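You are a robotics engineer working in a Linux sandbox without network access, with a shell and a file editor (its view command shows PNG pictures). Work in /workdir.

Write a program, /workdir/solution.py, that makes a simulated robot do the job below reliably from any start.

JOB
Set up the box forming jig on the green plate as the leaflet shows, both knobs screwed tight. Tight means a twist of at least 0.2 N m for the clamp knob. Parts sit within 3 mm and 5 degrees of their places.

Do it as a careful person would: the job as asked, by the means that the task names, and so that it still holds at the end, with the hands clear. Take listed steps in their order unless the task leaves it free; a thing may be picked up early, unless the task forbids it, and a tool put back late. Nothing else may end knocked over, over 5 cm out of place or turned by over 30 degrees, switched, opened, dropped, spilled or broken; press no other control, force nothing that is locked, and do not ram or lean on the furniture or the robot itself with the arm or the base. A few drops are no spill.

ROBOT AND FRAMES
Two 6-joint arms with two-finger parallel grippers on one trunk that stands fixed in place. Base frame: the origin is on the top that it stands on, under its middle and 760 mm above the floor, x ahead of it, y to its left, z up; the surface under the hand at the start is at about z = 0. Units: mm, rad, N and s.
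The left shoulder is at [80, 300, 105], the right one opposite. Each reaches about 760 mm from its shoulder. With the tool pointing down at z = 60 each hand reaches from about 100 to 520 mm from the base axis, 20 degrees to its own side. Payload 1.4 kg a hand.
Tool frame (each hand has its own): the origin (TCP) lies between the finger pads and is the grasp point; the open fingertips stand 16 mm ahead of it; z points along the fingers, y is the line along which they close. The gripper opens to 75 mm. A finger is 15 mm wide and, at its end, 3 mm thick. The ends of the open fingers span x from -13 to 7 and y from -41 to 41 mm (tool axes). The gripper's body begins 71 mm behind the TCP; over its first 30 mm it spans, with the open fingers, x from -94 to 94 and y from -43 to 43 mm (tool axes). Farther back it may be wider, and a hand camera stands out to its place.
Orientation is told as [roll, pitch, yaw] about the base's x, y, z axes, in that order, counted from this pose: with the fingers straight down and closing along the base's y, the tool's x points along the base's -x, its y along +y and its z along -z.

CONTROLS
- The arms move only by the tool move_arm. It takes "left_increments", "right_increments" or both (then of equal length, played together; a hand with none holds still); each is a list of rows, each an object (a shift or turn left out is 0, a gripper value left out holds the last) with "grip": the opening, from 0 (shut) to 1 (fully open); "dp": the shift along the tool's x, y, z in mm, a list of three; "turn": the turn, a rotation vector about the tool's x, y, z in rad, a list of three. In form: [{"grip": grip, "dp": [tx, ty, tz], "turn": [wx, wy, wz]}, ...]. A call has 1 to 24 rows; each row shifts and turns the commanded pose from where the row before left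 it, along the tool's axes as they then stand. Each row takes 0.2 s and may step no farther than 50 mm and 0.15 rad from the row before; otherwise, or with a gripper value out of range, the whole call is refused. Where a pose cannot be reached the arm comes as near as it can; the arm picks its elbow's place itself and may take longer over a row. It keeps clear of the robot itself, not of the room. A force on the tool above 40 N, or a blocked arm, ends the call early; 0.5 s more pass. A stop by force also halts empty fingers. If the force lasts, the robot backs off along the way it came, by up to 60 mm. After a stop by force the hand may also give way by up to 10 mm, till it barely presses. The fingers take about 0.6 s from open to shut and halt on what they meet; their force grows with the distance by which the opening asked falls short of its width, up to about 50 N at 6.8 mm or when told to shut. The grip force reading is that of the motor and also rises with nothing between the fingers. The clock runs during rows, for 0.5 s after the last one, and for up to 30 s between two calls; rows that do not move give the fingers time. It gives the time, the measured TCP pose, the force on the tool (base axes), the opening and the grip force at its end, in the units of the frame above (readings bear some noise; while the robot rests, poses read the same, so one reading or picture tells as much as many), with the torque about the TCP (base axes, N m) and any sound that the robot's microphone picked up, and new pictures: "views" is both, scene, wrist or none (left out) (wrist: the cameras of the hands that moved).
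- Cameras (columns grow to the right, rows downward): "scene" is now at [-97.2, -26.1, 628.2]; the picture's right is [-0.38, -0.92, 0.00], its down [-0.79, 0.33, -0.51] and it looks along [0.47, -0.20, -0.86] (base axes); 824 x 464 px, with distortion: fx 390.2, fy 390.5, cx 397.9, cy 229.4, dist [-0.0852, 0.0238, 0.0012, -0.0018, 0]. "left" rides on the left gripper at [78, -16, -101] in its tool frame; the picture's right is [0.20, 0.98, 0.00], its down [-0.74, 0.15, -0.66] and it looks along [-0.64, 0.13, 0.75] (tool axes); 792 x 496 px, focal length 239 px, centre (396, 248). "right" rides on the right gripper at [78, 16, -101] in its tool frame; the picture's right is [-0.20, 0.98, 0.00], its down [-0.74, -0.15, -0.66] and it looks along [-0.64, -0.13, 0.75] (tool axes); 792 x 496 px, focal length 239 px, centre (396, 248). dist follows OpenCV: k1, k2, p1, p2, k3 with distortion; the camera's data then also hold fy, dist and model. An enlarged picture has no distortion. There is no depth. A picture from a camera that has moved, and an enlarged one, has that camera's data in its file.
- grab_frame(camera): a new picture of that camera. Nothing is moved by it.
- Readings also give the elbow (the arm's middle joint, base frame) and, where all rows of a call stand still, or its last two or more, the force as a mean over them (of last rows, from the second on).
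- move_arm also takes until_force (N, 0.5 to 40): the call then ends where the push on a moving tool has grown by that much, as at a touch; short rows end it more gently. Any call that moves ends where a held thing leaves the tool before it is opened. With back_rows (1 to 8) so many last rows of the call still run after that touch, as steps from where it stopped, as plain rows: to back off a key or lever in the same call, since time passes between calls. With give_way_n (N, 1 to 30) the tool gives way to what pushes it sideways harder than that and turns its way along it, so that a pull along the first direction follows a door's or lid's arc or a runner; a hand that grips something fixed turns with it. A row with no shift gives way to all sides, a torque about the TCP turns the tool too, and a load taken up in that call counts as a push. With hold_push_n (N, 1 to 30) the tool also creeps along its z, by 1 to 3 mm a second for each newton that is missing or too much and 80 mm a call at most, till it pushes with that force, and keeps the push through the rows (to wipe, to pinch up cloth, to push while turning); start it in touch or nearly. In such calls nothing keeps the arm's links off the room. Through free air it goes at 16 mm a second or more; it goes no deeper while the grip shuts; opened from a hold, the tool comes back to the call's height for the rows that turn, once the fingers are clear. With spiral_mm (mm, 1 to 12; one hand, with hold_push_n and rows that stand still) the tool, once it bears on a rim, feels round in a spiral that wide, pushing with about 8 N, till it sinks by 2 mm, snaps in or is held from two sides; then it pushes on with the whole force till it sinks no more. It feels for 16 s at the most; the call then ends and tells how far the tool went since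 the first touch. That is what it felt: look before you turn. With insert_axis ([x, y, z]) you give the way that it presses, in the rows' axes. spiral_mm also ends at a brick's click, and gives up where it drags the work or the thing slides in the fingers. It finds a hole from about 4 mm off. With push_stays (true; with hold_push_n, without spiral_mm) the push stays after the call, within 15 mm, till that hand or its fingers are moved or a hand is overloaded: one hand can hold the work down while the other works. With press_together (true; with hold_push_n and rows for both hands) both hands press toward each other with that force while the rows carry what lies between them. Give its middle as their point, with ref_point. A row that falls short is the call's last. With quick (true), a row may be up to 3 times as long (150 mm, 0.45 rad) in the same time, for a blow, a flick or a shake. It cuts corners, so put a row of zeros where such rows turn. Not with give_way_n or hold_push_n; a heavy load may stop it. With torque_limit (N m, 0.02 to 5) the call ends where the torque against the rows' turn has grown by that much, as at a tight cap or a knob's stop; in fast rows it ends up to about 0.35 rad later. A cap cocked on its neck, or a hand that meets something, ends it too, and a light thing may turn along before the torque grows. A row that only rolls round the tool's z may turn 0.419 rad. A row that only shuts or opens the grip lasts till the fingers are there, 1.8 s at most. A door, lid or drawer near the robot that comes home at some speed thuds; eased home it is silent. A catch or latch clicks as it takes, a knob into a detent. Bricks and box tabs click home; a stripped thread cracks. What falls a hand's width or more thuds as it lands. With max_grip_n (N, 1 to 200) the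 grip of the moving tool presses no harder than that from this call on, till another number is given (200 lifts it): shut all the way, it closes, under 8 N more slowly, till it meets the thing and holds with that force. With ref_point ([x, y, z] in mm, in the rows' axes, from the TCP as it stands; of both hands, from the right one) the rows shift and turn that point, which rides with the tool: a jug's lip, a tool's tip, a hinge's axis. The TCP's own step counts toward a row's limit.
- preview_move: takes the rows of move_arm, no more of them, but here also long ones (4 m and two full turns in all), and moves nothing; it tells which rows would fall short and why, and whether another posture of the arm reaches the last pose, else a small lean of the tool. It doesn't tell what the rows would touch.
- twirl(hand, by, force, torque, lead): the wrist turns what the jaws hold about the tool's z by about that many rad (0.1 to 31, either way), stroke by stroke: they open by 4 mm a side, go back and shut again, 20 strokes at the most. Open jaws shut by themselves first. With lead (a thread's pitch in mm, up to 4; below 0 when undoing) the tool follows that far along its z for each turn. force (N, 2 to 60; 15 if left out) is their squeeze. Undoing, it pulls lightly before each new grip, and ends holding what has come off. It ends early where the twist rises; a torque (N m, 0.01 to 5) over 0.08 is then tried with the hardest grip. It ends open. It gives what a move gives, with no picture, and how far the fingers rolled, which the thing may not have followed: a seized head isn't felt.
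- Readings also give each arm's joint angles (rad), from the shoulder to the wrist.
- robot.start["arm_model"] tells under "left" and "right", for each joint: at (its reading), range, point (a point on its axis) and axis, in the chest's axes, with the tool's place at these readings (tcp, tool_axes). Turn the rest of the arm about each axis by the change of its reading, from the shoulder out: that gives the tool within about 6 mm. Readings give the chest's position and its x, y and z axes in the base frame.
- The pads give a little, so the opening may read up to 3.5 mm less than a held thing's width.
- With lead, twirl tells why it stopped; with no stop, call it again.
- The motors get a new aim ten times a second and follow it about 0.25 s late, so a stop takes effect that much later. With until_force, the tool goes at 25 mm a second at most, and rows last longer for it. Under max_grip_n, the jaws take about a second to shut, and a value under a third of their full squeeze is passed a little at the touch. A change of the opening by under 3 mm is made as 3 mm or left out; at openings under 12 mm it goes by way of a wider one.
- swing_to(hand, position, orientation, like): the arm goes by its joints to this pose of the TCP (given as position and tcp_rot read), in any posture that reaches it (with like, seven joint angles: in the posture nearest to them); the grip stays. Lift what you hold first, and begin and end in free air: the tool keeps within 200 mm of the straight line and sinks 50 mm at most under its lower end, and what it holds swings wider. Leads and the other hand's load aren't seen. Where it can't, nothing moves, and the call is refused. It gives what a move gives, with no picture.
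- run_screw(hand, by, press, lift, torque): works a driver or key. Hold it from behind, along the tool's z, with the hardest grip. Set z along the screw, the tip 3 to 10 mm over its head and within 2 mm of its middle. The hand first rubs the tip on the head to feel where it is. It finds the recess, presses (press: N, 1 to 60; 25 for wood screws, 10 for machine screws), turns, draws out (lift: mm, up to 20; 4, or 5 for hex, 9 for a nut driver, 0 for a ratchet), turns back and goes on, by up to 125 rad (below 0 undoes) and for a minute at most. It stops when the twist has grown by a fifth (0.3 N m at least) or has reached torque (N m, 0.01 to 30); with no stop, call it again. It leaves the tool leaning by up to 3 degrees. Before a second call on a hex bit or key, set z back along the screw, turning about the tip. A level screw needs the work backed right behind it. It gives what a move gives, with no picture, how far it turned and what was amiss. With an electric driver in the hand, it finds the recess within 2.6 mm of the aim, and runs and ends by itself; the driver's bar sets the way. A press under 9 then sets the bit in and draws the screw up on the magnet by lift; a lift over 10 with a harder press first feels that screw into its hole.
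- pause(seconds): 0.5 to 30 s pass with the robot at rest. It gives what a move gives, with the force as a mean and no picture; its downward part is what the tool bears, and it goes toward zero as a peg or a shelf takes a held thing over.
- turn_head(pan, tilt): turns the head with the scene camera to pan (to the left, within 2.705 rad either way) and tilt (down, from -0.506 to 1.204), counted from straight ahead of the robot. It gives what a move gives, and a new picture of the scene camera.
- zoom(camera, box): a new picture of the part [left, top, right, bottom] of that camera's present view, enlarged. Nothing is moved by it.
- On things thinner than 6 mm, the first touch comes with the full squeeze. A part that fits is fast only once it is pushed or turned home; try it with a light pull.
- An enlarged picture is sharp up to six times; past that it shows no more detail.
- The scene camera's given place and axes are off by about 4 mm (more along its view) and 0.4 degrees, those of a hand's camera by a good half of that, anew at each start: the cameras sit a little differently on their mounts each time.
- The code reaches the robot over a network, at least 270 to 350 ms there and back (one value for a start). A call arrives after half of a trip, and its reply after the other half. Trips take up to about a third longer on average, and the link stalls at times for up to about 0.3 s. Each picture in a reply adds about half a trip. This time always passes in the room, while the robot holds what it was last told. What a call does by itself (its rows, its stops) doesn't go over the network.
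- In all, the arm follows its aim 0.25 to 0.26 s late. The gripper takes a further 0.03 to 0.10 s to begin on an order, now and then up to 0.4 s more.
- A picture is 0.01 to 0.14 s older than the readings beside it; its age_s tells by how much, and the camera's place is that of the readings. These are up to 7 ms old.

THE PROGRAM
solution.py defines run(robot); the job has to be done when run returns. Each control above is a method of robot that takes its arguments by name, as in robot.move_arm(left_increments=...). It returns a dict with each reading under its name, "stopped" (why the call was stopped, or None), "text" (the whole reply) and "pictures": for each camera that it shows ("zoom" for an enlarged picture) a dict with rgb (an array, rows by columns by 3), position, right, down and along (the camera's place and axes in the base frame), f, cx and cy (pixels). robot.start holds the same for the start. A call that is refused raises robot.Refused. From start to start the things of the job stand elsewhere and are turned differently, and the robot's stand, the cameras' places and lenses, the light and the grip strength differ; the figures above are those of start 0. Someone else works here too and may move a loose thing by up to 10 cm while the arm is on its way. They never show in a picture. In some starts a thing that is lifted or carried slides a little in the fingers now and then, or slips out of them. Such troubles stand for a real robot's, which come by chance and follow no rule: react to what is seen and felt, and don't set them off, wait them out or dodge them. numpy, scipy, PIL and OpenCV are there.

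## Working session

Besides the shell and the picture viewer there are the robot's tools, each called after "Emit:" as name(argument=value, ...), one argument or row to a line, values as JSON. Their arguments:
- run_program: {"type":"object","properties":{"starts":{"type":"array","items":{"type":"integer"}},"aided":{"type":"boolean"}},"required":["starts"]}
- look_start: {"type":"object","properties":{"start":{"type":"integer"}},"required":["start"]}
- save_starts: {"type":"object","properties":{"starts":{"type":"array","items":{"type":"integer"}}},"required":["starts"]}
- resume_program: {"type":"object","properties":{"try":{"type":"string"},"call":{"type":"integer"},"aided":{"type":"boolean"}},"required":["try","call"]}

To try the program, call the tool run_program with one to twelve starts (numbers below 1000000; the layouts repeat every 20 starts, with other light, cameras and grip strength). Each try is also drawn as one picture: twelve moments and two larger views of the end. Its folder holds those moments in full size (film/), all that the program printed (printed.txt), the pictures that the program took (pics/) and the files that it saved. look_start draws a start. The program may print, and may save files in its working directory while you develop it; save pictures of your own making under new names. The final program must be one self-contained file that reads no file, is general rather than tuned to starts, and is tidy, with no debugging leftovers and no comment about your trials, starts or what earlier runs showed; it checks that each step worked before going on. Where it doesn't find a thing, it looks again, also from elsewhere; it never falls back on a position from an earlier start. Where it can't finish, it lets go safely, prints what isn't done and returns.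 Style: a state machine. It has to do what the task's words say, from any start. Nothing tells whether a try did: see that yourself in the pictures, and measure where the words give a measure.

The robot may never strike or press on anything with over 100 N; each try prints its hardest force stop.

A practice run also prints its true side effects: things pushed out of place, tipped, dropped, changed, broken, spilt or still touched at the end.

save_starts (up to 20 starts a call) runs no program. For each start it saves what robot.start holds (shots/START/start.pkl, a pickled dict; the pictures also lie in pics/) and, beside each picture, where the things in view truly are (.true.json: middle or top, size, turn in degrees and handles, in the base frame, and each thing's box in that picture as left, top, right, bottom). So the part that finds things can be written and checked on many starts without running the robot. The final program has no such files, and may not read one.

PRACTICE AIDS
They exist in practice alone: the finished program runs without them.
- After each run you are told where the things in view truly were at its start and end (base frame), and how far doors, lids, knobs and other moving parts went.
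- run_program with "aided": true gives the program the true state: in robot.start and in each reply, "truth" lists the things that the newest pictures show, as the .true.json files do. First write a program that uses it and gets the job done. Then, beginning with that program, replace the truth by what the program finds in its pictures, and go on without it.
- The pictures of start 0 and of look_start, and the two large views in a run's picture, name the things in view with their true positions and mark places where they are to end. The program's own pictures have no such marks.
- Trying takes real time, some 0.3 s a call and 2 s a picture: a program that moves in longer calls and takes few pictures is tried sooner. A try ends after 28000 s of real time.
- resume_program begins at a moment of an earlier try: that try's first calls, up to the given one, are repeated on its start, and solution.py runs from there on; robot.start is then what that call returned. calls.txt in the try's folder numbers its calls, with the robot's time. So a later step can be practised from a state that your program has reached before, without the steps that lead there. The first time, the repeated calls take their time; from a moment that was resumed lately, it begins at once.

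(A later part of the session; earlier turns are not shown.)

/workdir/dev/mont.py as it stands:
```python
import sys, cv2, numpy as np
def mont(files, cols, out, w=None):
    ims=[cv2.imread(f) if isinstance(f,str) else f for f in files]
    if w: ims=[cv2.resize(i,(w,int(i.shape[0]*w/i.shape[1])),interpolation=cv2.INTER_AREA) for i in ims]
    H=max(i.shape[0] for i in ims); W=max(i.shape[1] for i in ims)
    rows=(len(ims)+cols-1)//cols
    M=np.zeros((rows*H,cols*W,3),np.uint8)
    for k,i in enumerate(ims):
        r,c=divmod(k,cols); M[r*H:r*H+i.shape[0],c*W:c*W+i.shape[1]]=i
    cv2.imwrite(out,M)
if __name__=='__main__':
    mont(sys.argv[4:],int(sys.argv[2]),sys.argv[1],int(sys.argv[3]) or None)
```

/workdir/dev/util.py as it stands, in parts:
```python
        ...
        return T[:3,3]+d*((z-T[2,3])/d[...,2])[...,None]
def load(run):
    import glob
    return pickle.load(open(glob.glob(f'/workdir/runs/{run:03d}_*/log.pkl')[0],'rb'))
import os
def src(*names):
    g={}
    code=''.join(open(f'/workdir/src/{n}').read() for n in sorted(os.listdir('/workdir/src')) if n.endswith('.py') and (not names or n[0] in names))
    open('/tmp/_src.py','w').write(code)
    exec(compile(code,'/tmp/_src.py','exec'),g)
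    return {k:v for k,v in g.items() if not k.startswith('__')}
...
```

Emit:
run_program(
  starts=[1,5,4],
  aided=true,
)

```text
start 1: the program ran to its end; ended at 190 s after 156 calls; force stops 0; side effects: none; picture: runs/004_start1/film.png
truly, at the start (base frame, mm): jig plate middle [290.0, -55.0, 19.0], turned -90.0 degrees; corner block middle [187.0, 241.0, 23.0], turned -76.0 degrees; corner block middle [194.0, 126.0, 23.0], turned -121.0 degrees; corner block middle [293.0, 248.0, 23.0], turned 175.0 degrees; corner block middle [286.0, 149.0, 23.0], turned -90.0 degrees; side fence middle [344.0, 185.0, 20.0], turned -90.0 degrees; side fence middle [397.0, 185.0, 20.0], turned -90.0 degrees; former block middle [362.0, -360.0, 34.0], turned 116.0 degrees; creasing stick middle [213.0, -347.0, 59.0], turned -90.0 degrees; clamp knob middle [213.0, -241.0, 19.0], turned -90.0 degrees; clamp knob middle [242.0, -289.0, 19.0], turned 123.0 degrees; front wall middle [392.0, 358.0, 20.0], turned to 13.0 degrees (shut 90.0, open 0.0); far front hook tab middle [405.0, 350.0, 12.0], turned to -0.0 degrees (shut 90.0, open 0.0); far front hook tab middle [476.0, 292.0, 26.0], turned to 20.0 degrees (shut 90.0, open 0.0); near lid corner tab middle [393.0, 349.0, 3.0], turned to 0.0 degrees (shut 90.0, open 0.0); near lid corner tab middle [384.0, 345.0, 2.0], turned to 0.0 degrees (shut 90.0, open 0.0)
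truly, at the end (base frame, mm): jig plate middle [290.0, -55.0, 19.0], turned -90.0 degrees; corner block middle [187.0, 241.0, 23.0], turned -76.0 degrees; corner block middle [194.0, 126.0, 23.0], turned -121.0 degrees; corner block middle [293.0, 248.0, 23.0], turned 175.0 degrees; corner block middle [286.0, 149.0, 23.0], turned -90.0 degrees; side fence middle [344.0, 185.0, 20.0], turned -90.0 degrees; side fence middle [397.0, 185.0, 20.0], turned -90.0 degrees; former block middle [362.0, -360.0, 34.0], turned 116.0 degrees; creasing stick middle [213.0, -347.0, 59.0], turned -90.0 degrees; clamp knob middle [213.0, -241.0, 19.0], turned -90.0 degrees; clamp knob middle [242.0, -289.0, 19.0], turned 123.0 degrees; front wall middle [392.0, 358.0, 20.0], turned to 13.0 degrees (shut 90.0, open 0.0); far front hook tab middle [405.0, 350.0, 12.0], turned to -0.0 degrees (shut 90.0, open 0.0); near lid corner tab middle [350.0, 342.0, 1.0], turned to 0.0 degrees (shut 90.0, open 0.0); near lid corner tab middle [384.0, 345.0, 2.0], turned to 0.0 degrees (shut 90.0, open 0.0); near lid corner tab middle [387.0, 360.0, 4.0], turned to 0.0 degrees (shut 90.0, open 0.0)
truly, parts that move: front wall turns from 90 (shut) to 0 (open) degrees: 13 at the start, 13 to 13 on the way, 13 at the end; far front hook tab turns from 90 (shut) to 0 (open) degrees: -0 at the start, -0 to -0 on the way, -0 at the end; far front hook tab turns from 90 (shut) to 0 (open) degrees: 20 at the start, 20 to 20 on the way, 20 at the end; near lid corner tab turns from 90 (shut) to 0 (open) degrees: 0 at the start, 0 to 0 on the way, 0 at the end; near lid corner tab turns from 90 (shut) to 0 (open) degrees: 0 at the start, 0 to 0 on the way, 0 at the end; far front hook tab turns from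 90 (shut) to 0 (open) degrees: -0.1 at the start, -0.1 to -0.1 on the way, -0.1 at the end; near lid corner tab turns from 90 (shut) to 0 (open) degrees: 0 at the start, 0 to 0 on the way, 0 at the end; near lid corner tab turns from 90 (shut) to 0 (open) degrees: 0 at the start, 0 to 0 on the way, 0 at the end
] [0.   0.23 0.  ] [-3.3, 0.0, -2.3] None []
98 left 111.0 cmd [367.1 297.3 140. ] err [ 2.3  0.2 -1. ] [ 0.11  0.11 -0.06] [6.4, 0.2, 3.1] None []
99 left 112.5 cmd [300. 200. 140.] err [1.  0.2 1.7] [-0.17  0.29 -0.23] [3.2, -0.7, 1.0] None []
100 left 114.6 cmd [225.9 -18.4  87.8] err [-1.1  1.2  1.8] [-0.04  0.17 -0.  ] [-3.7, 4.8, -1.3] None []
102 left 119.2 cmd [248.7   7.6 104.3] err [ 0.9  0.6 -2.2] [0.47 0.43 0.28] [-0.5, 2.6, -0.3] None []
104 left 122.0 cmd [298.   22.9 105.8] err [-0.2  0.6 -0.2] [ 0.15 -0.05 -0.29] [-3.9, 6.3, -3.3] None []
106 left 124.2 cmd [299.5  38.5 103.9] err [-0.2  0.2 -1.8] [ 0.19  0.08 -0.47] [2.0, -2.9, 1.6] None []
108 left 127.6 cmd [221.6 -47.3  79.1] err [1.6 0.2 2.1] [-0.58 -0.09  0.25] [-0.5, -0.1, -0.1] None []
110 left 132.3 cmd [254.3  24.4  74.5] err [-1.2 -0.5 -1.5] [0.11 0.03 0.  ] [3.2, -3.5, 1.1] None []
112 left 134.3 cmd [238.2 -66.5  80.1] err [0.5 0.3 0.6] [-0.39 -0.14  0.09] [-2.8, 5.3, -1.9] None []
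114 left 136.5 cmd [268.5  49.9 100.5] err [ 0.8 -1.2 -2.7] [ 0.16  0.13 -0.06] [-0.1, -0.9, -1.0] None []
116 left 139.4 cmd [288.2 -83.2  88.6] err [0.6 0.8 0.9] [-0.35 -0.11 -0.08] [-3.7, 5.8, -2.4] None []
118 left 143.8 cmd [240.2  52.6 107.4] err [ 1.   0.5 -1.3] [-0.13 -0.    0.27] [2.2, -4.0, 2.0] None []
120 left 148.2 cmd [322.2 -56.4  78.9] err [-0.6  0.6  0.9] [-0.2  -0.06 -0.06] [-4.6, 5.9, -2.7] None []
122 left 152.2 cmd [264.4   7.2  69.4] err [ 1.4 -0.2 -1.2] [0.08 0.08 0.31] [4.4, -5.0, 0.7] None []
124 left 154.8 cmd [265.8 -49.6  74.6] err [1.4 0.5 0.8] [-0.41 -0.28  0.52] [-1.9, 4.1, -1.1] None []
126 left 158.5 cmd [291.    9.8  95.5] err [ 0.5 -0.4 -2.2] [0.16 0.2  0.07] [4.5, -6.2, 1.3] None []
128 left 160.1 cmd [260. -15. 100.] err [0.6 0.7 1. ] [0.   0.   0.11] [-3.8, 5.0, -1.5] None []
129 left 161.5 cmd [290. -55.  70.] err [2.3 1.  1. ] [-0.37 -0.28  0.74] [2.2, -3.4, 1.7] None []
143 left 174.2 cmd [300. 149.  70.] err [ 0.2  1.5 -1.5] [0.29 0.17 0.23] [2.8, -1.4, 1.2] None []
146 left 178.6 cmd [286. 149.  70.] err [ 0.6 -0.2 -1. ] [0.17 0.17 0.46] [1.5, 0.1, 0.2] None []
149 left 181.0 cmd [344. 185.  70.] err [0.2 1.  0.6] [ 0.12 -0.17  0.46] [-0.4, -0.4, 0.0] None []
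152 left 185.5 cmd [370. 185.  80.] err [ 0.  -0.1 -0.6] [ 0.17 -0.11  0.  ] [4.4, -2.2, 0.8] None []
155 left 187.9 cmd [370. 185. 135.] err [-0.5  0.6 -2.1] [ 0.29  0.11 -0.  ] [-2.7, 0.4, -1.7] None []
156 left 189.5 cmd [360. 330. 135.] err [-0.5  1.7 -1.5] [0.69 0.12 0.4 ] [5.9, -1.0, 1.8] None []

start 5: the program ran to its end; ended at 90 s after 65 calls; force stops 0; side effects: none; picture: runs/004_start5/film.png
truly, at the start (base frame, mm): jig plate middle [290.0, -105.0, 19.0], turned -90.0 degrees; corner block middle [192.0, 169.0, 23.0], turned -7.0 degrees; corner block middle [220.0, 99.0, 23.0], turned -90.0 degrees; corner block middle [286.0, 171.0, 23.0], turned 0.0 degrees; corner block middle [286.0, 99.0, 23.0], turned -90.0 degrees; side fence middle [344.0, 135.0, 20.0], turned -90.0 degrees; side fence middle [397.0, 135.0, 20.0], turned -90.0 degrees; former block middle [331.0, -320.0, 33.0], turned 0.0 degrees; clamp knob middle [213.0, -291.0, 19.0], turned -90.0 degrees; clamp knob middle [270.0, -407.0, 19.0], turned 128.0 degrees; front wall middle [392.0, 308.0, 20.0], turned to 13.0 degrees (shut 90.0, open 0.0); far front hook tab middle [405.0, 300.0, 12.0], turned to -0.0 degrees (shut 90.0, open 0.0); near lid corner tab middle [387.0, 310.0, 4.0], turned to 0.0 degrees (shut 90.0, open 0.0); near lid corner tab middle [393.0, 299.0, 3.0], turned to 0.0 degrees (shut 90.0, open 0.0); near lid corner tab middle [384.0, 295.0, 2.0], turned to 0.0 degrees (shut 90.0, open 0.0); front wall middle [372.0, 362.0, 14.0], turned to -0.0 degrees (shut 90.0, open 0.0)
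truly, at the end (base frame, mm): jig plate middle [290.0, -105.0, 19.0], turned -90.0 degrees; corner block middle [192.0, 169.0, 23.0], turned -7.0 degrees; corner block middle [220.0, 99.0, 23.0], turned -90.0 degrees; corner block middle [286.0, 171.0, 23.0], turned 0.0 degrees; corner block middle [286.0, 99.0, 23.0], turned -90.0 degrees; side fence middle [344.0, 135.0, 20.0], turned -90.0 degrees; side fence middle [397.0, 135.0, 20.0], turned -90.0 degrees; former block middle [331.0, -320.0, 33.0], turned 0.0 degrees; clamp knob middle [213.0, -291.0, 19.0], turned -90.0 degrees; clamp knob middle [270.0, -407.0, 19.0], turned 128.0 degrees; front wall middle [392.0, 308.0, 20.0], turned to 13.0 degrees (shut 90.0, open 0.0); near front hook tab middle [314.0, 378.0, 30.0], turned to 36.0 degrees (shut 90.0, open 0.0); front wall middle [372.0, 362.0, 14.0], turned to -0.0 degrees (shut 90.0, open 0.0); far front hook tab middle [405.0, 300.0, 12.0], turned to -0.0 degrees (shut 90.0, open 0.0); near lid corner tab middle [387.0, 310.0, 4.0], turned to 0.0 degrees (shut 90.0, open 0.0); front wall middle [333.0, 381.0, 12.0], turned to -0.1 degrees (shut 90.0, open 0.0)
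truly, parts that move: front wall turns from 90 (shut) to 0 (open) degrees: 13 at the start, 13 to 13 on the way, 13 at the end; far front hook tab turns from 90 (shut) to 0 (open) degrees: -0 at the start, -0 to -0 on the way, -0 at the end; near lid corner tab turns from 90 (shut) to 0 (open) degrees: 0 at the start, 0 to 0 on the way, 0 at the end; near lid corner tab turns from 90 (shut) to 0 (open) degrees: 0 at the start, 0 to 0 on the way, 0 at the end; near lid corner tab turns from 90 (shut) to 0 (open) degrees: 0 at the start, 0 to 0 on the way, 0 at the end; front wall turns from 90 (shut) to 0 (open) degrees: -0 at the start, -0 to -0 on the way, -0 at the end; near lid corner tab turns from 90 (shut) to 0 (open) degrees: 0 at the start, 0 to 0 on the way, 0 at the end; front wall turns from 90 (shut) to 0 (open) degrees: 13 at the start, 13 to 13 on the way, 13 at the end
 right 30.2 cmd [ 335.3 -138.6   79.2] err [-1.6 -0.1 -1.1] [ 0.2  -0.23  0.25] [-3.7, -2.4, -0.6] None []
27 right 32.6 cmd [330.8  -2.3  75.8] err [-0.8  0.2 -1.7] [ 0.17 -0.17  0.17] [-5.3, -5.3, -0.9] None []
29 right 36.5 cmd [ 344.2 -110.5   98.7] err [-0.6  1.9 -1.1] [-0.18  0.1   0.39] [3.9, 2.3, 1.1] None []
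31 right 40.1 cmd [ 260. -105.  100.] err [ 1.2 -1.1 -1.3] [-0.26  0.46 -0.11] [2.3, 1.6, 0.5] None []
32 right 41.5 cmd [ 260. -105.  135.] err [-0.7  0.3 -2.5] [-0.29  0.11  0.17] [1.9, 1.3, -0.3] None []
33 right 43.7 cmd [ 360. -330.  135.] err [ 1.4 -0.2 -0.9] [-0.29 -0.06 -0.  ] [-3.8, 0.8, -0.9] None []
34 left 45.0 cmd [367. 297. 140.] err [ 1.7  0.3 -1.6] [0. 0. 0.] [4.9, 0.0, 1.7] None []
35 left 46.5 cmd [300. 200. 140.] err [ 1.3 -2.4  0.4] [-0.29  0.17 -0.11] [3.5, -0.5, 2.1] None []
36 left 48.6 cmd [311.  -11.2 111. ] err [ 0.4 -0.7  0.6] [-0.08 -0.16 -0.16] [-1.6, 1.1, -1.4] None []
38 left 51.0 cmd [225.9 -68.4  87.8] err [0.5 1.6 1.3] [0.06 0.25 0.28] [-2.3, 2.3, 0.7] None []
40 left 55.5 cmd [248.7 -42.4 104.3] err [ 0.5  0.8 -1. ] [0.31 0.01 0.27] [2.0, -5.9, 1.9] None []
42 left 60.2 cmd [254.3 -25.6  74.5] err [-0.6 -0.5 -2. ] [ 0.46  0.29 -0.34] [1.9, -2.7, 1.0] None []
44 left 62.4 cmd [ 238.2 -116.5   80.1] err [ 1.4 -0.5 -1. ] [0.   0.   0.09] [4.6, -5.3, 0.7] None []
46 left 64.5 cmd [ 2.685e+02 -1.000e-01  1.005e+02] err [ 0.4 -1.4 -1. ] [ 0.17  0.02 -0.06] [-1.3, 1.9, -0.3] None []
48 left 67.8 cmd [240.2   2.6 107.4] err [ 1.   0.2 -1.5] [0.18 0.15 0.22] [-2.4, 2.4, -1.3] None []
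50 left 69.8 cmd [264.4 -42.8  69.4] err [-0.8  0.6  0.9] [-0.08  0.08 -0.26] [-4.4, 5.7, -1.5] None []
52 left 71.6 cmd [233.8  -4.6  76. ] err [-0.3  0.6 -1.5] [ 0.18  0.29 -0.23] [3.8, -5.9, 0.5] None []
54 left 74.9 cmd [231.6 -51.5  82.4] err [0.8 0.4 0.4] [-0.04 -0.11  0.24] [-1.8, 7.3, -1.2] None []
56 left 76.8 cmd [279.5 -18.1  84.5] err [-0.5 -0.6 -2.1] [ 0.2   0.21 -0.13] [1.2, -3.7, 0.7] None []
58 left 78.6 cmd [260.9 -20.1  89.8] err [ 1.1  1.3 -1.6] [0.09 0.15 0.09] [-3.3, 5.8, -2.2] None []
60 left 80.5 cmd [310.5 -56.4  76.5] err [-0.7 -0.9  0.8] [-0.08 -0.08 -0.23] [-5.4, 8.6, -1.3] None []
62 left 82.8 cmd [262.4 -44.   71.4] err [ 0.6  1.4 -2.3] [0.06 0.28 0.32] [3.4, -7.7, 0.5] None []
64 left 86.5 cmd [260. -65. 100.] err [ 0.2 -0.8 -3.7] [ 0.08  0.27 -0.11] [4.5, -8.2, 2.8] None []
unreachable left [260. -65. 135.]
65 left 89.6 cmd [360. 330. 135.] err [-0.6  0.4 -2.2] [ 0.29 -0.23 -0.17] [-4.6, -1.4, -3.4] None []

start 4: the program ran to its end; ended at 99 s after 65 calls; force stops 0; side effects: none; picture: runs/004_start4/film.png
truly, at the start (base frame, mm): jig plate middle [246.0, -69.0, 19.0], turned 9.0 degrees; corner block middle [208.0, 248.0, 23.0], turned -126.0 degrees; corner block middle [180.0, 137.0, 21.0], turned -107.0 degrees; corner block middle [286.0, 240.0, 23.0], turned -151.0 degrees; corner block middle [263.0, 134.0, 23.0], turned -5.0 degrees; side fence middle [344.0, 185.0, 20.0], turned -90.0 degrees; side fence middle [397.0, 185.0, 20.0], turned -90.0 degrees; former block middle [394.0, -303.0, 33.0], turned -19.0 degrees; creasing stick middle [213.0, -347.0, 59.0], turned -90.0 degrees; clamp knob middle [213.0, -241.0, 19.0], turned -90.0 degrees; clamp knob middle [239.0, -287.0, 19.0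], turned 167.0 degrees; front wall middle [392.0, 358.0, 20.0], turned to 13.0 degrees (shut 90.0, open 0.0); far front hook tab middle [405.0, 350.0, 12.0], turned to -0.0 degrees (shut 90.0, open 0.0); far front hook tab middle [476.0, 292.0, 26.0], turned to 20.0 degrees (shut 90.0, open 0.0); near lid corner tab middle [393.0, 349.0, 3.0], turned to 0.0 degrees (shut 90.0, open 0.0); near lid corner tab middle [384.0, 345.0, 2.0], turned to 0.0 degrees (shut 90.0, open 0.0)
truly, at the end (base frame, mm): jig plate middle [246.0, -69.0, 19.0], turned 9.0 degrees; corner block middle [208.0, 248.0, 23.0], turned -126.0 degrees; corner block middle [180.0, 137.0, 21.0], turned -107.0 degrees; corner block middle [286.0, 240.0, 23.0], turned -151.0 degrees; corner block middle [263.0, 134.0, 23.0], turned -5.0 degrees; side fence middle [344.0, 185.0, 20.0], turned -90.0 degrees; side fence middle [397.0, 185.0, 20.0], turned -90.0 degrees; former block middle [394.0, -303.0, 33.0], turned -19.0 degrees; creasing stick middle [213.0, -347.0, 59.0], turned -90.0 degrees; clamp knob middle [213.0, -241.0, 19.0], turned -90.0 degrees; clamp knob middle [239.0, -287.0, 19.0], turned 167.0 degrees; front wall middle [392.0, 358.0, 20.0], turned to 13.0 degrees (shut 90.0, open 0.0); far front hook tab middle [405.0, 350.0, 12.0], turned to -0.0 degrees (shut 90.0, open 0.0); near lid corner tab middle [350.0, 342.0, 1.0], turned to 0.0 degrees (shut 90.0, open 0.0); near lid corner tab middle [384.0, 345.0, 2.0], turned to 0.0 degrees (shut 90.0, open 0.0); near lid corner tab middle [393.0, 349.0, 3.0], turned to 0.0 degrees (shut 90.0, open 0.0)
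truly, parts that move: front wall turns from 90 (shut) to 0 (open) degrees: 13 at the start, 13 to 13 on the way, 13 at the end; far front hook tab turns from 90 (shut) to 0 (open) degrees: -0 at the start, -0 to -0 on the way, -0 at the end; far front hook tab turns from 90 (shut) to 0 (open) degrees: 20 at the start, 20 to 20 on the way, 20 at the end; near lid corner tab turns from 90 (shut) to 0 (open) degrees: 0 at the start, 0 to 0 on the way, 0 at the end; near lid corner tab turns from 90 (shut) to 0 (open) degrees: 0 at the start, 0 to 0 on the way, 0 at the end; far front hook tab turns from 90 (shut) to 0 (open) degrees: -0.1 at the start, -0.1 to -0.1 on the way, -0.1 at the end; near lid corner tab turns from 90 (shut) to 0 (open) degrees: 0 at the start, 0 to 0 on the way, 0 at the end; far front hook tab turns from 90 (shut) to 0 (open) degrees: -0 at the start, -0 to -0 on the way, -0 at the end
] None []
25 right 31.3 cmd [286.8  33.7  75.8] err [ 1.2 -2.4  0.9] [0.1  0.06 0.  ] [-5.2, -6.7, -1.6] None []
27 right 35.1 cmd [300.2 -74.5  98.7] err [ 0.7  0.2 -0.4] [0.03 0.2  0.22] [1.2, 0.8, 1.0] None []
29 right 37.5 cmd [ 265.1 -109.9  108. ] err [1.4 2.1 0.2] [-0.    0.13 -0.  ] [2.4, 1.6, -0.1] None []
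31 right 40.1 cmd [260. -69. 100.] err [ 0.  -1.1  1.1] [ 0.27 -0.1  -0.46] [-1.2, -0.7, -1.1] None []
32 right 41.6 cmd [260. -69. 135.] err [-1.6  1.3 -1.9] [-0.23  0.11  0.52] [1.7, 1.7, -1.2] None []
33 right 43.9 cmd [ 360. -330.  135.] err [ 0.5 -0.9  1.6] [-0.52 -0.52  0.11] [-2.8, 0.7, -2.4] None []
34 left 45.2 cmd [368.1 297.2 140. ] err [ 1.8  0.6 -0.9] [-0.11  0.    0.  ] [2.0, -1.1, -0.4] None []
35 left 46.6 cmd [300. 200. 140.] err [ 0.8 -1.6 -1. ] [-0.29  0.4  -0.17] [0.8, 0.5, -0.7] None []
36 left 48.9 cmd [181.9 -32.4  87.8] err [-1.5  0.5  0.5] [ 0.24 -0.01 -0.  ] [-2.2, 5.0, -1.4] None []
38 left 53.6 cmd [204.7  -6.4 104.3] err [ 0.8  1.2 -2.4] [ 0.42 -0.04  0.39] [-1.9, 3.6, -1.7] None []
40 left 56.5 cmd [254.    8.9 105.8] err [-0.5 -1.  -0.9] [-0.1  -0.18 -0.17] [2.8, -4.8, 1.6] None []
42 left 58.8 cmd [233.3 -85.5  73.7] err [ 0.  -0.2 -0.4] [-0.3  -0.09  0.19] [3.6, -7.0, 2.0] None []
44 left 63.2 cmd [311.8  -4.1 109.1] err [-0.4 -0.4 -2.2] [ 0.03  0.25 -0.31] [1.9, -1.6, 0.7] None []
46 left 66.2 cmd [255.5  24.5 103.9] err [ 0.4  0.5 -2.5] [0.46 0.38 0.5 ] [-1.1, 2.2, -1.7] None []
48 left 69.6 cmd [177.6 -61.3  79.1] err [-0.1  0.2 -0.4] [-0.07  0.15  0.42] [2.4, -5.8, 1.2] None []
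50 left 74.2 cmd [210.3  10.4  74.5] err [-0.5 -0.1 -2.3] [ 0.18 -0.01  0.  ] [0.7, -1.1, 0.1] None []
52 left 76.2 cmd [194.2 -80.5  80.1] err [-0.9  1.3 -0.8] [-0.39 -0.14  0.09] [-2.4, 5.2, -1.4] None []
54 left 78.4 cmd [224.5  35.9 100.5] err [-1.2 -1.3 -2.7] [0.05 0.12 0.11] [2.3, -3.3, 0.8] None []
56 left 81.6 cmd [196.2  38.6 107.4] err [ 0.2 -0.8 -1.5] [0.1  0.05 0.39] [1.4, -2.8, 1.4] None []
58 left 86.1 cmd [278.2 -70.4  78.9] err [-0.7  0.2 -0.1] [-0.19 -0.22  0.06] [-0.3, 2.5, -1.0] None []
60 left 89.9 cmd [220.4  -6.8  69.4] err [ 1.   0.  -2.3] [0.2  0.2  0.43] [1.1, -2.4, 1.6] None []
62 left 92.6 cmd [221.8 -63.6  74.6] err [0.3 0.4 0.4] [-0.23 -0.11  0.29] [-1.0, 4.6, -0.8] None []
64 left 95.9 cmd [260. -29. 100.] err [ 0.  -0.1 -3.9] [ 0.3   0.21 -0.17] [-2.8, 5.1, -1.6] None []
unreachable left [260. -29. 135.]
65 left 98.8 cmd [360. 330. 135.] err [-0.6  0.9 -1.3] [ 0.4  -0.4   0.23] [-5.1, -1.5, -3.3] None []
```

```bash
cd /workdir; ls runs; cat runs/004*/printed.txt | cut -c1-150
```

```text
002_start0
003_start12
004_start1
004_start4
004_start5
1 right 0.9 cmd [ 367.9 -297.4  140. ] err [0.8 0.2 0. ] [0.11 0.   0.  ] [3.6, -1.2, 1.9] None []
2 right 2.4 cmd [ 300. -200.  140.] err [ 0.6  1.2 -0.1] [0.11 0.4  0.29] [-0.7, -0.4, -1.5] None []
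3 right 4.0 cmd [256.8 -60.3 111. ] err [-0.6 -0.4  0.3] [ 0.14 -0.08 -0.06] [-1.7, -2.9, -2.2] None []
5 right 6.3 cmd [ 292.4 -139.5  107.2] err [ 0.6  0.8 -0.1] [-0.03  0.2  -0.13] [1.8, 1.1, 1.1] None []
7 right 8.5 cmd [259.5  12.7  83.8] err [ 0.1 -0.4  1.2] [ 0.43 -0.24  0.43] [-2.7, -6.0, -1.9] None []
9 right 11.0 cmd [230.1 -64.4  78.6] err [ 0.1  1.  -0.7] [-0.32  0.38  0.33] [1.1, 1.7, -0.2] None []
11 right 13.3 cmd [234.1  49.   94.8] err [-0.2 -0.7  0.3] [ 0.12 -0.12 -0.06] [-1.3, -3.3, -1.6] None []
13 right 15.3 cmd [215.9 -39.3  91.9] err [-0.1  0.8 -0.7] [-0.16  0.03  0.26] [2.6, 3.3, 0.8] None []
15 right 18.0 cmd [306.2  25.5  98.8] err [-1.   0.8  1.1] [-0.03 -0.11  0.09] [3.9, 4.2, 1.6] None []
17 right 22.1 cmd [336.  -43.1  94.6] err [-0.7 -0.2  0.1] [-0.16  0.18 -0.05] [-4.7, -4.7, -1.9] None []
19 right 24.4 cmd [232.2  18.9 103.5] err [ 0.4 -0.  -0. ] [ 0.   0.  -0.2] [-0.2, -0.2, -0.5] None []
21 right 26.8 cmd [ 251.1 -143.6  101.6] err [-0.2 -0.6  0. ] [-0.36  0.24  0.08] [2.4, 2.8, 1.3] None []
23 right 28.9 cmd [335.3 -88.6  79.2] err [-1.4 -0.5  0.7] [ 0.05 -0.28  0.19] [-5.2, -4.5, -1.5] None []
25 right 32.5 cmd [309.1 -95.9 108. ] err [ 0.2  0.9 -0.9] [-0.21  0.22  0.29] [2.2, 2.2, 1.7] None []
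27 right 34.4 cmd [ 334.7 -132.5  110.9] err [-0.2 -0.1 -0.9] [-0.24  0.16  0.22] [1.8, 1.5, 0.7] None []
29 right 36.4 cmd [266.3 -81.7 103.9] err [0.5 0.6 0.2] [-0.18  0.25  0.01] [2.6, 1.1, -0.1] None []
31 right 39.2 cmd [260. -55. 100.] err [ 0.1 -0.2  0.7] [ 0.08 -0.27 -0.06] [-1.4, -2.2, -1.1] None []
32 right 40.4 cmd [ 270. -100.   80.] err [ 0.6  0.6 -0.1] [-0.31  0.35  0.34] [2.0, 1.7, 0.5] None []
33 right 41.7 cmd [ 270. -110.   62.] err [-0.5  0.7 -0.9] [-0.29  0.4   0.4 ] [1.7, 1.6, 0.4] None []
38 right 45.1 cmd [ 270. -100.   80.] err [ 0.9 -0.6  0.9] [ 0.13 -0.09 -0.57] [-1.1, -0.5, -0.8] None []
39 right 48.2 cmd [290. -90.  62.] err [0.7 0.1 0.6] [-0.3   0.21  0.17] [0.6, -0.3, 0.7] None []
42 right 52.4 cmd [ 270. -100.   80.] err [-0.3 -0.3  1. ] [ 0.11  0.02 -0.06] [0.2, -0.4, 0.0] None []
43 right 55.2 cmd [ 290. -115.   62.] err [-0.1 -0.2 -0.7] [-0.23  0.   -0.29] [4.4, 3.0, 0.3] None []
46 right 59.2 cmd [ 270. -100.   80.] err [ 0.3  1.7 -0.8] [-0.19  0.08  0.06] [-0.2, -0.3, -0.2] None []
47 right 60.5 cmd [340. -70.  62.] err [-1.7  0.1  0.1] [ 0.25 -0.04  0.11] [-5.2, -3.6, -1.4] None []
51 right 63.5 cmd [290. -55.  70.] err [ 0.9  0.4 -0.8] [-0.29  0.25  0.29] [3.1, 2.1, 0.9] None []
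65 right 76.2 cmd [290. -55.  70.] err [ 0.   0.  -0.8] [-0.23  0.29  0.29] [-0.9, -1.2, -0.6] None []
70 right 81.6 cmd [290. -55.  70.] err [ 1.  -0.2 -0.8] [-0.11  0.17 -0.34] [2.5, 4.0, 0.6] None []
75 right 86.5 cmd [290. -55. 130.] err [-0.4 -0.1 -2. ] [-0.11  0.26  0.4 ] [2.3, 2.9, -0.1] None []
76 right 88.3 cmd [ 290. -230.  140.] err [ 1.9  0.1 -0.4] [-0.23  0.    0.  ] [-1.2, 0.7, -0.4] None []
77 right 89.4 cmd [ 290. -250.  135.] err [ 0.5  0.6 -0.2] [-0.29  0.34  0.12] [2.3, 2.1, 1.1] None []
81 right 93.7 cmd [ 213. -200.   90.] err [ 0.4 -0.2  0.1] [-0.25  0.47 -0.06] [1.2, 1.1, -0.1] None []
84 right 97.5 cmd [ 213. -200.   70.] err [0.9 0.  0.5] [-0.    0.11  0.29] [0.5, 0.9, 1.1] None []
88 right 100.7 cmd [ 290. -230.  135.] err [-1.2 -0.7  0.3] [-0.11  0.    0.  ] [-4.4, -0.6, -2.4] None []
90 right 102.9 cmd [ 380. -350.  135.] err [-1.  -1.1  1. ] [-0.29  0.    0.  ] [-6.7, 1.2, -2.4] None []
93 right 105.7 cmd [ 360. -350.   90.] err [ 0.8 -0.6 -0.4] [-0.08  0.15 -0.23] [5.0, -0.1, 1.0] None []
96 right 108.5 cmd [ 360. -350.  135.] err [0.6 1.3 1. ] [-0.11 -0.23  0.52] [-2.6, 0.7, -2.0] None []
97 right 109.7 cmd [ 360. -330.  135.] err [ 0.1 -0.9 -0.2] [0.   0.23 0.  ] [-3.3, 0.0, -2.3] None []
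98 left 111.0 cmd [367.1 297.3 140. ] err [ 2.3  0.2 -1. ] [ 0.11  0.11 -0.06] [6.4, 0.2, 3.1] None []
99 left 112.5 cmd [300. 200. 140.] err [1.  0.2 1.7] [-0.17  0.29 -0.23] [3.2, -0.7, 1.0] None []
100 left 114.6 cmd [225.9 -18.4  87.8] err [-1.1  1.2  1.8] [-0.04  0.17 -0.  ] [-3.7, 4.8, -1.3] None []
102 left 119.2 cmd [248.7   7.6 104.3] err [ 0.9  0.6 -2.2] [0.47 0.43 0.28] [-0.5, 2.6, -0.3] None []
104 left 122.0 cmd [298.   22.9 105.8] err [-0.2  0.6 -0.2] [ 0.15 -0.05 -0.29] [-3.9, 6.3, -3.3] None []
106 left 124.2 cmd [299.5  38.5 103.9] err [-0.2  0.2 -1.8] [ 0.19  0.08 -0.47] [2.0, -2.9, 1.6] None []
108 left 127.6 cmd [221.6 -47.3  79.1] err [1.6 0.2 2.1] [-0.58 -0.09  0.25] [-0.5, -0.1, -0.1] None []
110 left 132.3 cmd [254.3  24.4  74.5] err [-1.2 -0.5 -1.5] [0.11 0.03 0.  ] [3.2, -3.5, 1.1] None []
112 left 134.3 cmd [238.2 -66.5  80.1] err [0.5 0.3 0.6] [-0.39 -0.14  0.09] [-2.8, 5.3, -1.9] None []
114 left 136.5 cmd [268.5  49.9 100.5] err [ 0.8 -1.2 -2.7] [ 0.16  0.13 -0.06] [-0.1, -0.9, -1.0] None []
116 left 139.4 cmd [288.2 -83.2  88.6] err [0.6 0.8 0.9] [-0.35 -0.11 -0.08] [-3.7, 5.8, -2.4] None []
118 left 143.8 cmd [240.2  52.6 107.4] err [ 1.   0.5 -1.3] [-0.13 -0.    0.27] [2.2, -4.0, 2.0] None []
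120 left 148.2 cmd [322.2 -56.4  78.9] err [-0.6  0.6  0.9] [-0.2  -0.06 -0.06] [-4.6, 5.9, -2.7] None []
122 left 152.2 cmd [264.4   7.2  69.4] err [ 1.4 -0.2 -1.2] [0.08 0.08 0.31] [4.4, -5.0, 0.7] None []
124 left 154.8 cmd [265.8 -49.6  74.6] err [1.4 0.5 0.8] [-0.41 -0.28  0.52] [-1.9, 4.1, -1.1] None []
126 left 158.5 cmd [291.    9.8  95.5] err [ 0.5 -0.4 -2.2] [0.16 0.2  0.07] [4.5, -6.2, 1.3] None []
128 left 160.1 cmd [260. -15. 100.] err [0.6 0.7 1. ] [0.   0.   0.11] [-3.8, 5.0, -1.5] None []
129 left 161.5 cmd [290. -55.  70.] err [2.3 1.  1. ] [-0.37 -0.28  0.74] [2.2, -3.4, 1.7] None []
143 left 174.2 cmd [300. 149.  70.] err [ 0.2  1.5 -1.5] [0.29 0.17 0.23] [2.8, -1.4, 1.2] None []
146 left 178.6 cmd [286. 149.  70.] err [ 0.6 -0.2 -1. ] [0.17 0.17 0.46] [1.5, 0.1, 0.2] None []
149 left 181.0 cmd [344. 185.  70.] err [0.2 1.  0.6] [ 0.12 -0.17  0.46] [-0.4, -0.4, 0.0] None []
152 left 185.5 cmd [370. 185.  80.] err [ 0.  -0.1 -0.6] [ 0.17 -0.11  0.  ] [4.4, -2.2, 0.8] None []
155 left 187.9 cmd [370. 185. 135.] err [-0.5  0.6 -2.1] [ 0.29  0.11 -0.  ] [-2.7, 0.4, -1.7] None []
156 left 189.5 cmd [360. 330. 135.] err [-0.5  1.7 -1.5] [0.69 0.12 0.4 ] [5.9, -1.0, 1.8] None []
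1 right 1.0 cmd [ 368.1 -296.3  140. ] err [-0.5 -0.8  0.3] [0.17 0.23 0.23] [4.1, 1.0, 2.4] None []
2 right 2.5 cmd [ 300. -200.  140.] err [-0.7  0.7  0. ] [0.29 0.52 0.17] [2.3, 1.1, 2.1] None []
3 right 4.1 cmd [212.8 -74.3 111. ] err [1.4 0.3 3.6] [ 0.49 -0.28  0.05] [-0.6, -0.6, -1.1] None []
5 right 6.3 cmd [ 248.4 -153.5  107.2] err [-0.8 -0.4  0.7] [ 0.01  0.16 -0.13] [-2.9, 0.0, -1.0] None []
7 right 8.7 cmd [215.5  -1.3  83.8] err [-0.3 -1.9  1.4] [ 0.05 -0.1   0.2 ] [-3.1, -4.5, -2.3] None []
9 right 11.1 cmd [186.1 -78.4  78.6] err [ 0.3 -0.2 -0.3] [-0.25  0.18  0.44] [1.8, 2.4, 1.5] None []
11 right 13.3 cmd [310.2 -14.   96.1] err [-2.  -0.6  1.3] [ 0.22 -0.05  0.13] [-4.7, -4.3, -2.5] None []
13 right 15.9 cmd [190.1  35.   94.8] err [-0.8 -1.4 -0.7] [-0.28  0.12  0.05] [-2.1, -4.0, -1.1] None []
15 right 18.0 cmd [262.2  11.5  98.8] err [ 0.1 -0.3  1. ] [ 0.51 -0.32 -0.02] [-0.2, -0.3, 0.2] None []
17 right 22.1 cmd [292.  -57.1  94.6] err [ 0.4  0.5 -0.4] [-0.24 -0.1  -0.05] [5.2, 4.9, 1.4] None []
19 right 24.4 cmd [188.2   4.9 103.5] err [ 0.5 -0.9 -0.5] [ 0.11  0.06 -0.09] [0.5, 0.9, -0.4] None []
21 right 26.8 cmd [ 207.1 -157.6  101.6] err [ 0.1 -0.5  0.6] [ 0.    0.   -0.27] [-1.2, 0.1, -0.3] None []
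23 right 28.9 cmd [ 291.3 -102.6   79.2] err [-0.2 -1.   1. ] [ 0.1  -0.18  0.48] [0.6, 1.7, 0.5] None []
25 right 31.3 cmd [286.8  33.7  75.8] err [ 1.2 -2.4  0.9] [0.1  0.06 0.  ] [-5.2, -6.7, -1.6] None []
27 right 35.1 cmd [300.2 -74.5  98.7] err [ 0.7  0.2 -0.4] [0.03 0.2  0.22] [1.2, 0.8, 1.0] None []
29 right 37.5 cmd [ 265.1 -109.9  108. ] err [1.4 2.1 0.2] [-0.    0.13 -0.  ] [2.4, 1.6, -0.1] None []
31 right 40.1 cmd [260. -69. 100.] err [ 0.  -1.1  1.1] [ 0.27 -0.1  -0.46] [-1.2, -0.7, -1.1] None []
32 right 41.6 cmd [260. -69. 135.] err [-1.6  1.3 -1.9] [-0.23  0.11  0.52] [1.7, 1.7, -1.2] None []
33 right 43.9 cmd [ 360. -330.  135.] err [ 0.5 -0.9  1.6] [-0.52 -0.52  0.11] [-2.8, 0.7, -2.4] None []
34 left 45.2 cmd [368.1 297.2 140. ] err [ 1.8  0.6 -0.9] [-0.11  0.    0.  ] [2.0, -1.1, -0.4] None []
35 left 46.6 cmd [300. 200. 140.] err [ 0.8 -1.6 -1. ] [-0.29  0.4  -0.17] [0.8, 0.5, -0.7] None []
36 left 48.9 cmd [181.9 -32.4  87.8] err [-1.5  0.5  0.5] [ 0.24 -0.01 -0.  ] [-2.2, 5.0, -1.4] None []
38 left 53.6 cmd [204.7  -6.4 104.3] err [ 0.8  1.2 -2.4] [ 0.42 -0.04  0.39] [-1.9, 3.6, -1.7] None []
40 left 56.5 cmd [254.    8.9 105.8] err [-0.5 -1.  -0.9] [-0.1  -0.18 -0.17] [2.8, -4.8, 1.6] None []
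42 left 58.8 cmd [233.3 -85.5  73.7] err [ 0.  -0.2 -0.4] [-0.3  -0.09  0.19] [3.6, -7.0, 2.0] None []
44 left 63.2 cmd [311.8  -4.1 109.1] err [-0.4 -0.4 -2.2] [ 0.03  0.25 -0.31] [1.9, -1.6, 0.7] None []
46 left 66.2 cmd [255.5  24.5 103.9] err [ 0.4  0.5 -2.5] [0.46 0.38 0.5 ] [-1.1, 2.2, -1.7] None []
48 left 69.6 cmd [177.6 -61.3  79.1] err [-0.1  0.2 -0.4] [-0.07  0.15  0.42] [2.4, -5.8, 1.2] None []
50 left 74.2 cmd [210.3  10.4  74.5] err [-0.5 -0.1 -2.3] [ 0.18 -0.01  0.  ] [0.7, -1.1, 0.1] None []
52 left 76.2 cmd [194.2 -80.5  80.1] err [-0.9  1.3 -0.8] [-0.39 -0.14  0.09] [-2.4, 5.2, -1.4] None []
54 left 78.4 cmd [224.5  35.9 100.5] err [-1.2 -1.3 -2.7] [0.05 0.12 0.11] [2.3, -3.3, 0.8] None []
56 left 81.6 cmd [196.2  38.6 107.4] err [ 0.2 -0.8 -1.5] [0.1  0.05 0.39] [1.4, -2.8, 1.4] None []
58 left 86.1 cmd [278.2 -70.4  78.9] err [-0.7  0.2 -0.1] [-0.19 -0.22  0.06] [-0.3, 2.5, -1.0] None []
60 left 89.9 cmd [220.4  -6.8  69.4] err [ 1.   0.  -2.3] [0.2  0.2  0.43] [1.1, -2.4, 1.6] None []
62 left 92.6 cmd [221.8 -63.6  74.6] err [0.3 0.4 0.4] [-0.23 -0.11  0.29] [-1.0, 4.6, -0.8] None []
64 left 95.9 cmd [260. -29. 100.] err [ 0.  -0.1 -3.9] [ 0.3   0.21 -0.17] [-2.8, 5.1, -1.6] None []
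unreachable left [260. -29. 135.]
65 left 98.8 cmd [360. 330. 135.] err [-0.6  0.9 -1.3] [ 0.4  -0.4   0.23] [-5.1, -1.5, -3.3] None []
1 right 0.9 cmd [ 368.1 -296.9  140. ] err [-0.3  0.2 -0.5] [0.11 0.   0.17] [1.4, -0.7, -0.3] None []
2 right 2.4 cmd [ 300. -200.  140.] err [ 1.1  0.6 -1.4] [0.29 0.29 0.29] [5.9, 0.9, 2.6] None []
3 right 3.8 cmd [ 256.8 -110.3  111. ] err [-1.7  1.8  0.1] [0.11 0.03 0.05] [-2.7, -2.7, -1.7] None []
5 right 6.1 cmd [ 292.4 -189.5  107.2] err [ 0.4  1.9 -1.6] [-0.07  0.33 -0.08] [1.7, 1.2, 1.6] None []
7 right 8.2 cmd [259.5 -37.3  83.8] err [-0.4 -0.5 -0.5] [ 0.2  -0.03  0.2 ] [-2.8, -3.7, -1.6] None []
9 right 10.6 cmd [ 230.1 -114.4   78.6] err [-1.1  1.4 -0.2] [-0.12  0.21  0.55] [-1.0, -0.3, -1.1] None []
11 right 12.7 cmd [354.2 -50.   96.1] err [0.1 1.4 0.6] [ 0.02  0.11 -0.22] [-5.9, -2.9, -2.7] None []
13 right 15.0 cmd [234.1  -1.   94.8] err [ 0.4  0.4 -1.2] [-0.2   0.36  0.17] [3.8, 4.5, 0.7] None []
15 right 17.0 cmd [215.9 -89.3  91.9] err [ 0.7  0.8 -0.3] [-0.32  0.27  0.32] [2.3, 2.6, 1.5] None []
17 right 19.6 cmd [306.2 -24.5  98.8] err [ 0.5 -0.5 -0.2] [ 0.23 -0.24  0.04] [-4.7, -4.4, -2.5] None []
19 right 23.7 cmd [336.  -93.1  94.6] err [ 0.5 -0.3 -0.9] [-0.27  0.3   0.06] [1.8, 2.9, 0.9] None []
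21 right 25.8 cmd [232.2 -31.1 103.5] err [-0.2 -1.9 -3.8] [-0.55  0.48 -0.09] [-0.2, 0.3, -0.3] None []
23 right 28.2 cmd [ 251.1 -193.6  101.6] err [-1.5 -0.4 -0.2] [-0.28  0.05  0.36] [0.6, 1.5, 0.0] None []
25 right 30.2 cmd [ 335.3 -138.6   79.2] err [-1.6 -0.1 -1.1] [ 0.2  -0.23  0.25] [-3.7, -2.4, -0.6] None []
27 right 32.6 cmd [330.8  -2.3  75.8] err [-0.8  0.2 -1.7] [ 0.17 -0.17  0.17] [-5.3, -5.3, -0.9] None []
29 right 36.5 cmd [ 344.2 -110.5   98.7] err [-0.6  1.9 -1.1] [-0.18  0.1   0.39] [3.9, 2.3, 1.1] None []
31 right 40.1 cmd [ 260. -105.  100.] err [ 1.2 -1.1 -1.3] [-0.26  0.46 -0.11] [2.3, 1.6, 0.5] None []
32 right 41.5 cmd [ 260. -105.  135.] err [-0.7  0.3 -2.5] [-0.29  0.11  0.17] [1.9, 1.3, -0.3] None []
33 right 43.7 cmd [ 360. -330.  135.] err [ 1.4 -0.2 -0.9] [-0.29 -0.06 -0.  ] [-3.8, 0.8, -0.9] None []
34 left 45.0 cmd [367. 297. 140.] err [ 1.7  0.3 -1.6] [0. 0. 0.] [4.9, 0.0, 1.7] None []
35 left 46.5 cmd [300. 200. 140.] err [ 1.3 -2.4  0.4] [-0.29  0.17 -0.11] [3.5, -0.5, 2.1] None []
36 left 48.6 cmd [311.  -11.2 111. ] err [ 0.4 -0.7  0.6] [-0.08 -0.16 -0.16] [-1.6, 1.1, -1.4] None []
38 left 51.0 cmd [225.9 -68.4  87.8] err [0.5 1.6 1.3] [0.06 0.25 0.28] [-2.3, 2.3, 0.7] None []
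40 left 55.5 cmd [248.7 -42.4 104.3] err [ 0.5  0.8 -1. ] [0.31 0.01 0.27] [2.0, -5.9, 1.9] None []
42 left 60.2 cmd [254.3 -25.6  74.5] err [-0.6 -0.5 -2. ] [ 0.46  0.29 -0.34] [1.9, -2.7, 1.0] None []
44 left 62.4 cmd [ 238.2 -116.5   80.1] err [ 1.4 -0.5 -1. ] [0.   0.   0.09] [4.6, -5.3, 0.7] None []
46 left 64.5 cmd [ 2.685e+02 -1.000e-01  1.005e+02] err [ 0.4 -1.4 -1. ] [ 0.17  0.02 -0.06] [-1.3, 1.9, -0.3] None []
48 left 67.8 cmd [240.2   2.6 107.4] err [ 1.   0.2 -1.5] [0.18 0.15 0.22] [-2.4, 2.4, -1.3] None []
50 left 69.8 cmd [264.4 -42.8  69.4] err [-0.8  0.6  0.9] [-0.08  0.08 -0.26] [-4.4, 5.7, -1.5] None []
52 left 71.6 cmd [233.8  -4.6  76. ] err [-0.3  0.6 -1.5] [ 0.18  0.29 -0.23] [3.8, -5.9, 0.5] None []
54 left 74.9 cmd [231.6 -51.5  82.4] err [0.8 0.4 0.4] [-0.04 -0.11  0.24] [-1.8, 7.3, -1.2] None []
56 left 76.8 cmd [279.5 -18.1  84.5] err [-0.5 -0.6 -2.1] [ 0.2   0.21 -0.13] [1.2, -3.7, 0.7] None []
58 left 78.6 cmd [260.9 -20.1  89.8] err [ 1.1  1.3 -1.6] [0.09 0.15 0.09] [-3.3, 5.8, -2.2] None []
60 left 80.5 cmd [310.5 -56.4  76.5] err [-0.7 -0.9  0.8] [-0.08 -0.08 -0.23] [-5.4, 8.6, -1.3] None []
62 left 82.8 cmd [262.4 -44.   71.4] err [ 0.6  1.4 -2.3] [0.06 0.28 0.32] [3.4, -7.7, 0.5] None []
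64 left 86.5 cmd [260. -65. 100.] err [ 0.2 -0.8 -3.7] [ 0.08  0.27 -0.11] [4.5, -8.2, 2.8] None []
unreachable left [260. -65. 135.]
65 left 89.6 cmd [360. 330. 135.] err [-0.6  0.4 -2.2] [ 0.29 -0.23 -0.17] [-4.6, -1.4, -3.4] None []
```

```bash
cd /workdir; python3 - <<'EOF'
import re
s=open('dev/util.py').read()
s=s.replace("def load(run):","def load(run, start='*'):").replace("{run:03d}_*/log.pkl","{run:03d}_start{start}/log.pkl")
open('dev/util.py','w').write(s)
EOF
cd dev; cat > t2.py <<'EOF'
from util import *
globals().update(src('a','b','c','d'))
L=load(4,1)
for i,(n,k,r) in enumerate(L):
    if r.get('pictures') and i>31 and not (98<i<130): print(i,list(r['pictures'])[0][0],end='; ')
g=lambda i:list(L[i][2]['pictures'].values())[0]['rgb'][...,::-1]
mont([g(i) for i in (35,36,41,45,49,67)],2,'/workdir/out/a.png')
mont([g(i) for i in (54,60,69,72,74,83)],2,'/workdir/out/b.png')
EOF
python3 t2.py
```

```text
34 r; 35 z; 36 z; 37 z; 40 r; 41 z; 44 r; 45 z; 48 r; 49 z; 50 z; 53 r; 54 z; 56 r; 57 z; 59 r; 60 z; 62 r; 63 z; 66 s; 67 z; 68 l; 69 z; 71 s; 72 z; 73 l; 74 z; 78 r; 79 z; 80 z; 82 r; 83 z; 85 r; 86 z; 87 z; 89 r; 91 r; 92 z; 94 r; 95 z; 131 l; 132 z; 134 l; 135 z; 137 l; 138 z; 140 l; 141 z; 144 l; 145 z; 147 l; 148 z; 150 l; 151 z; 153 l; 154 z; 
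```

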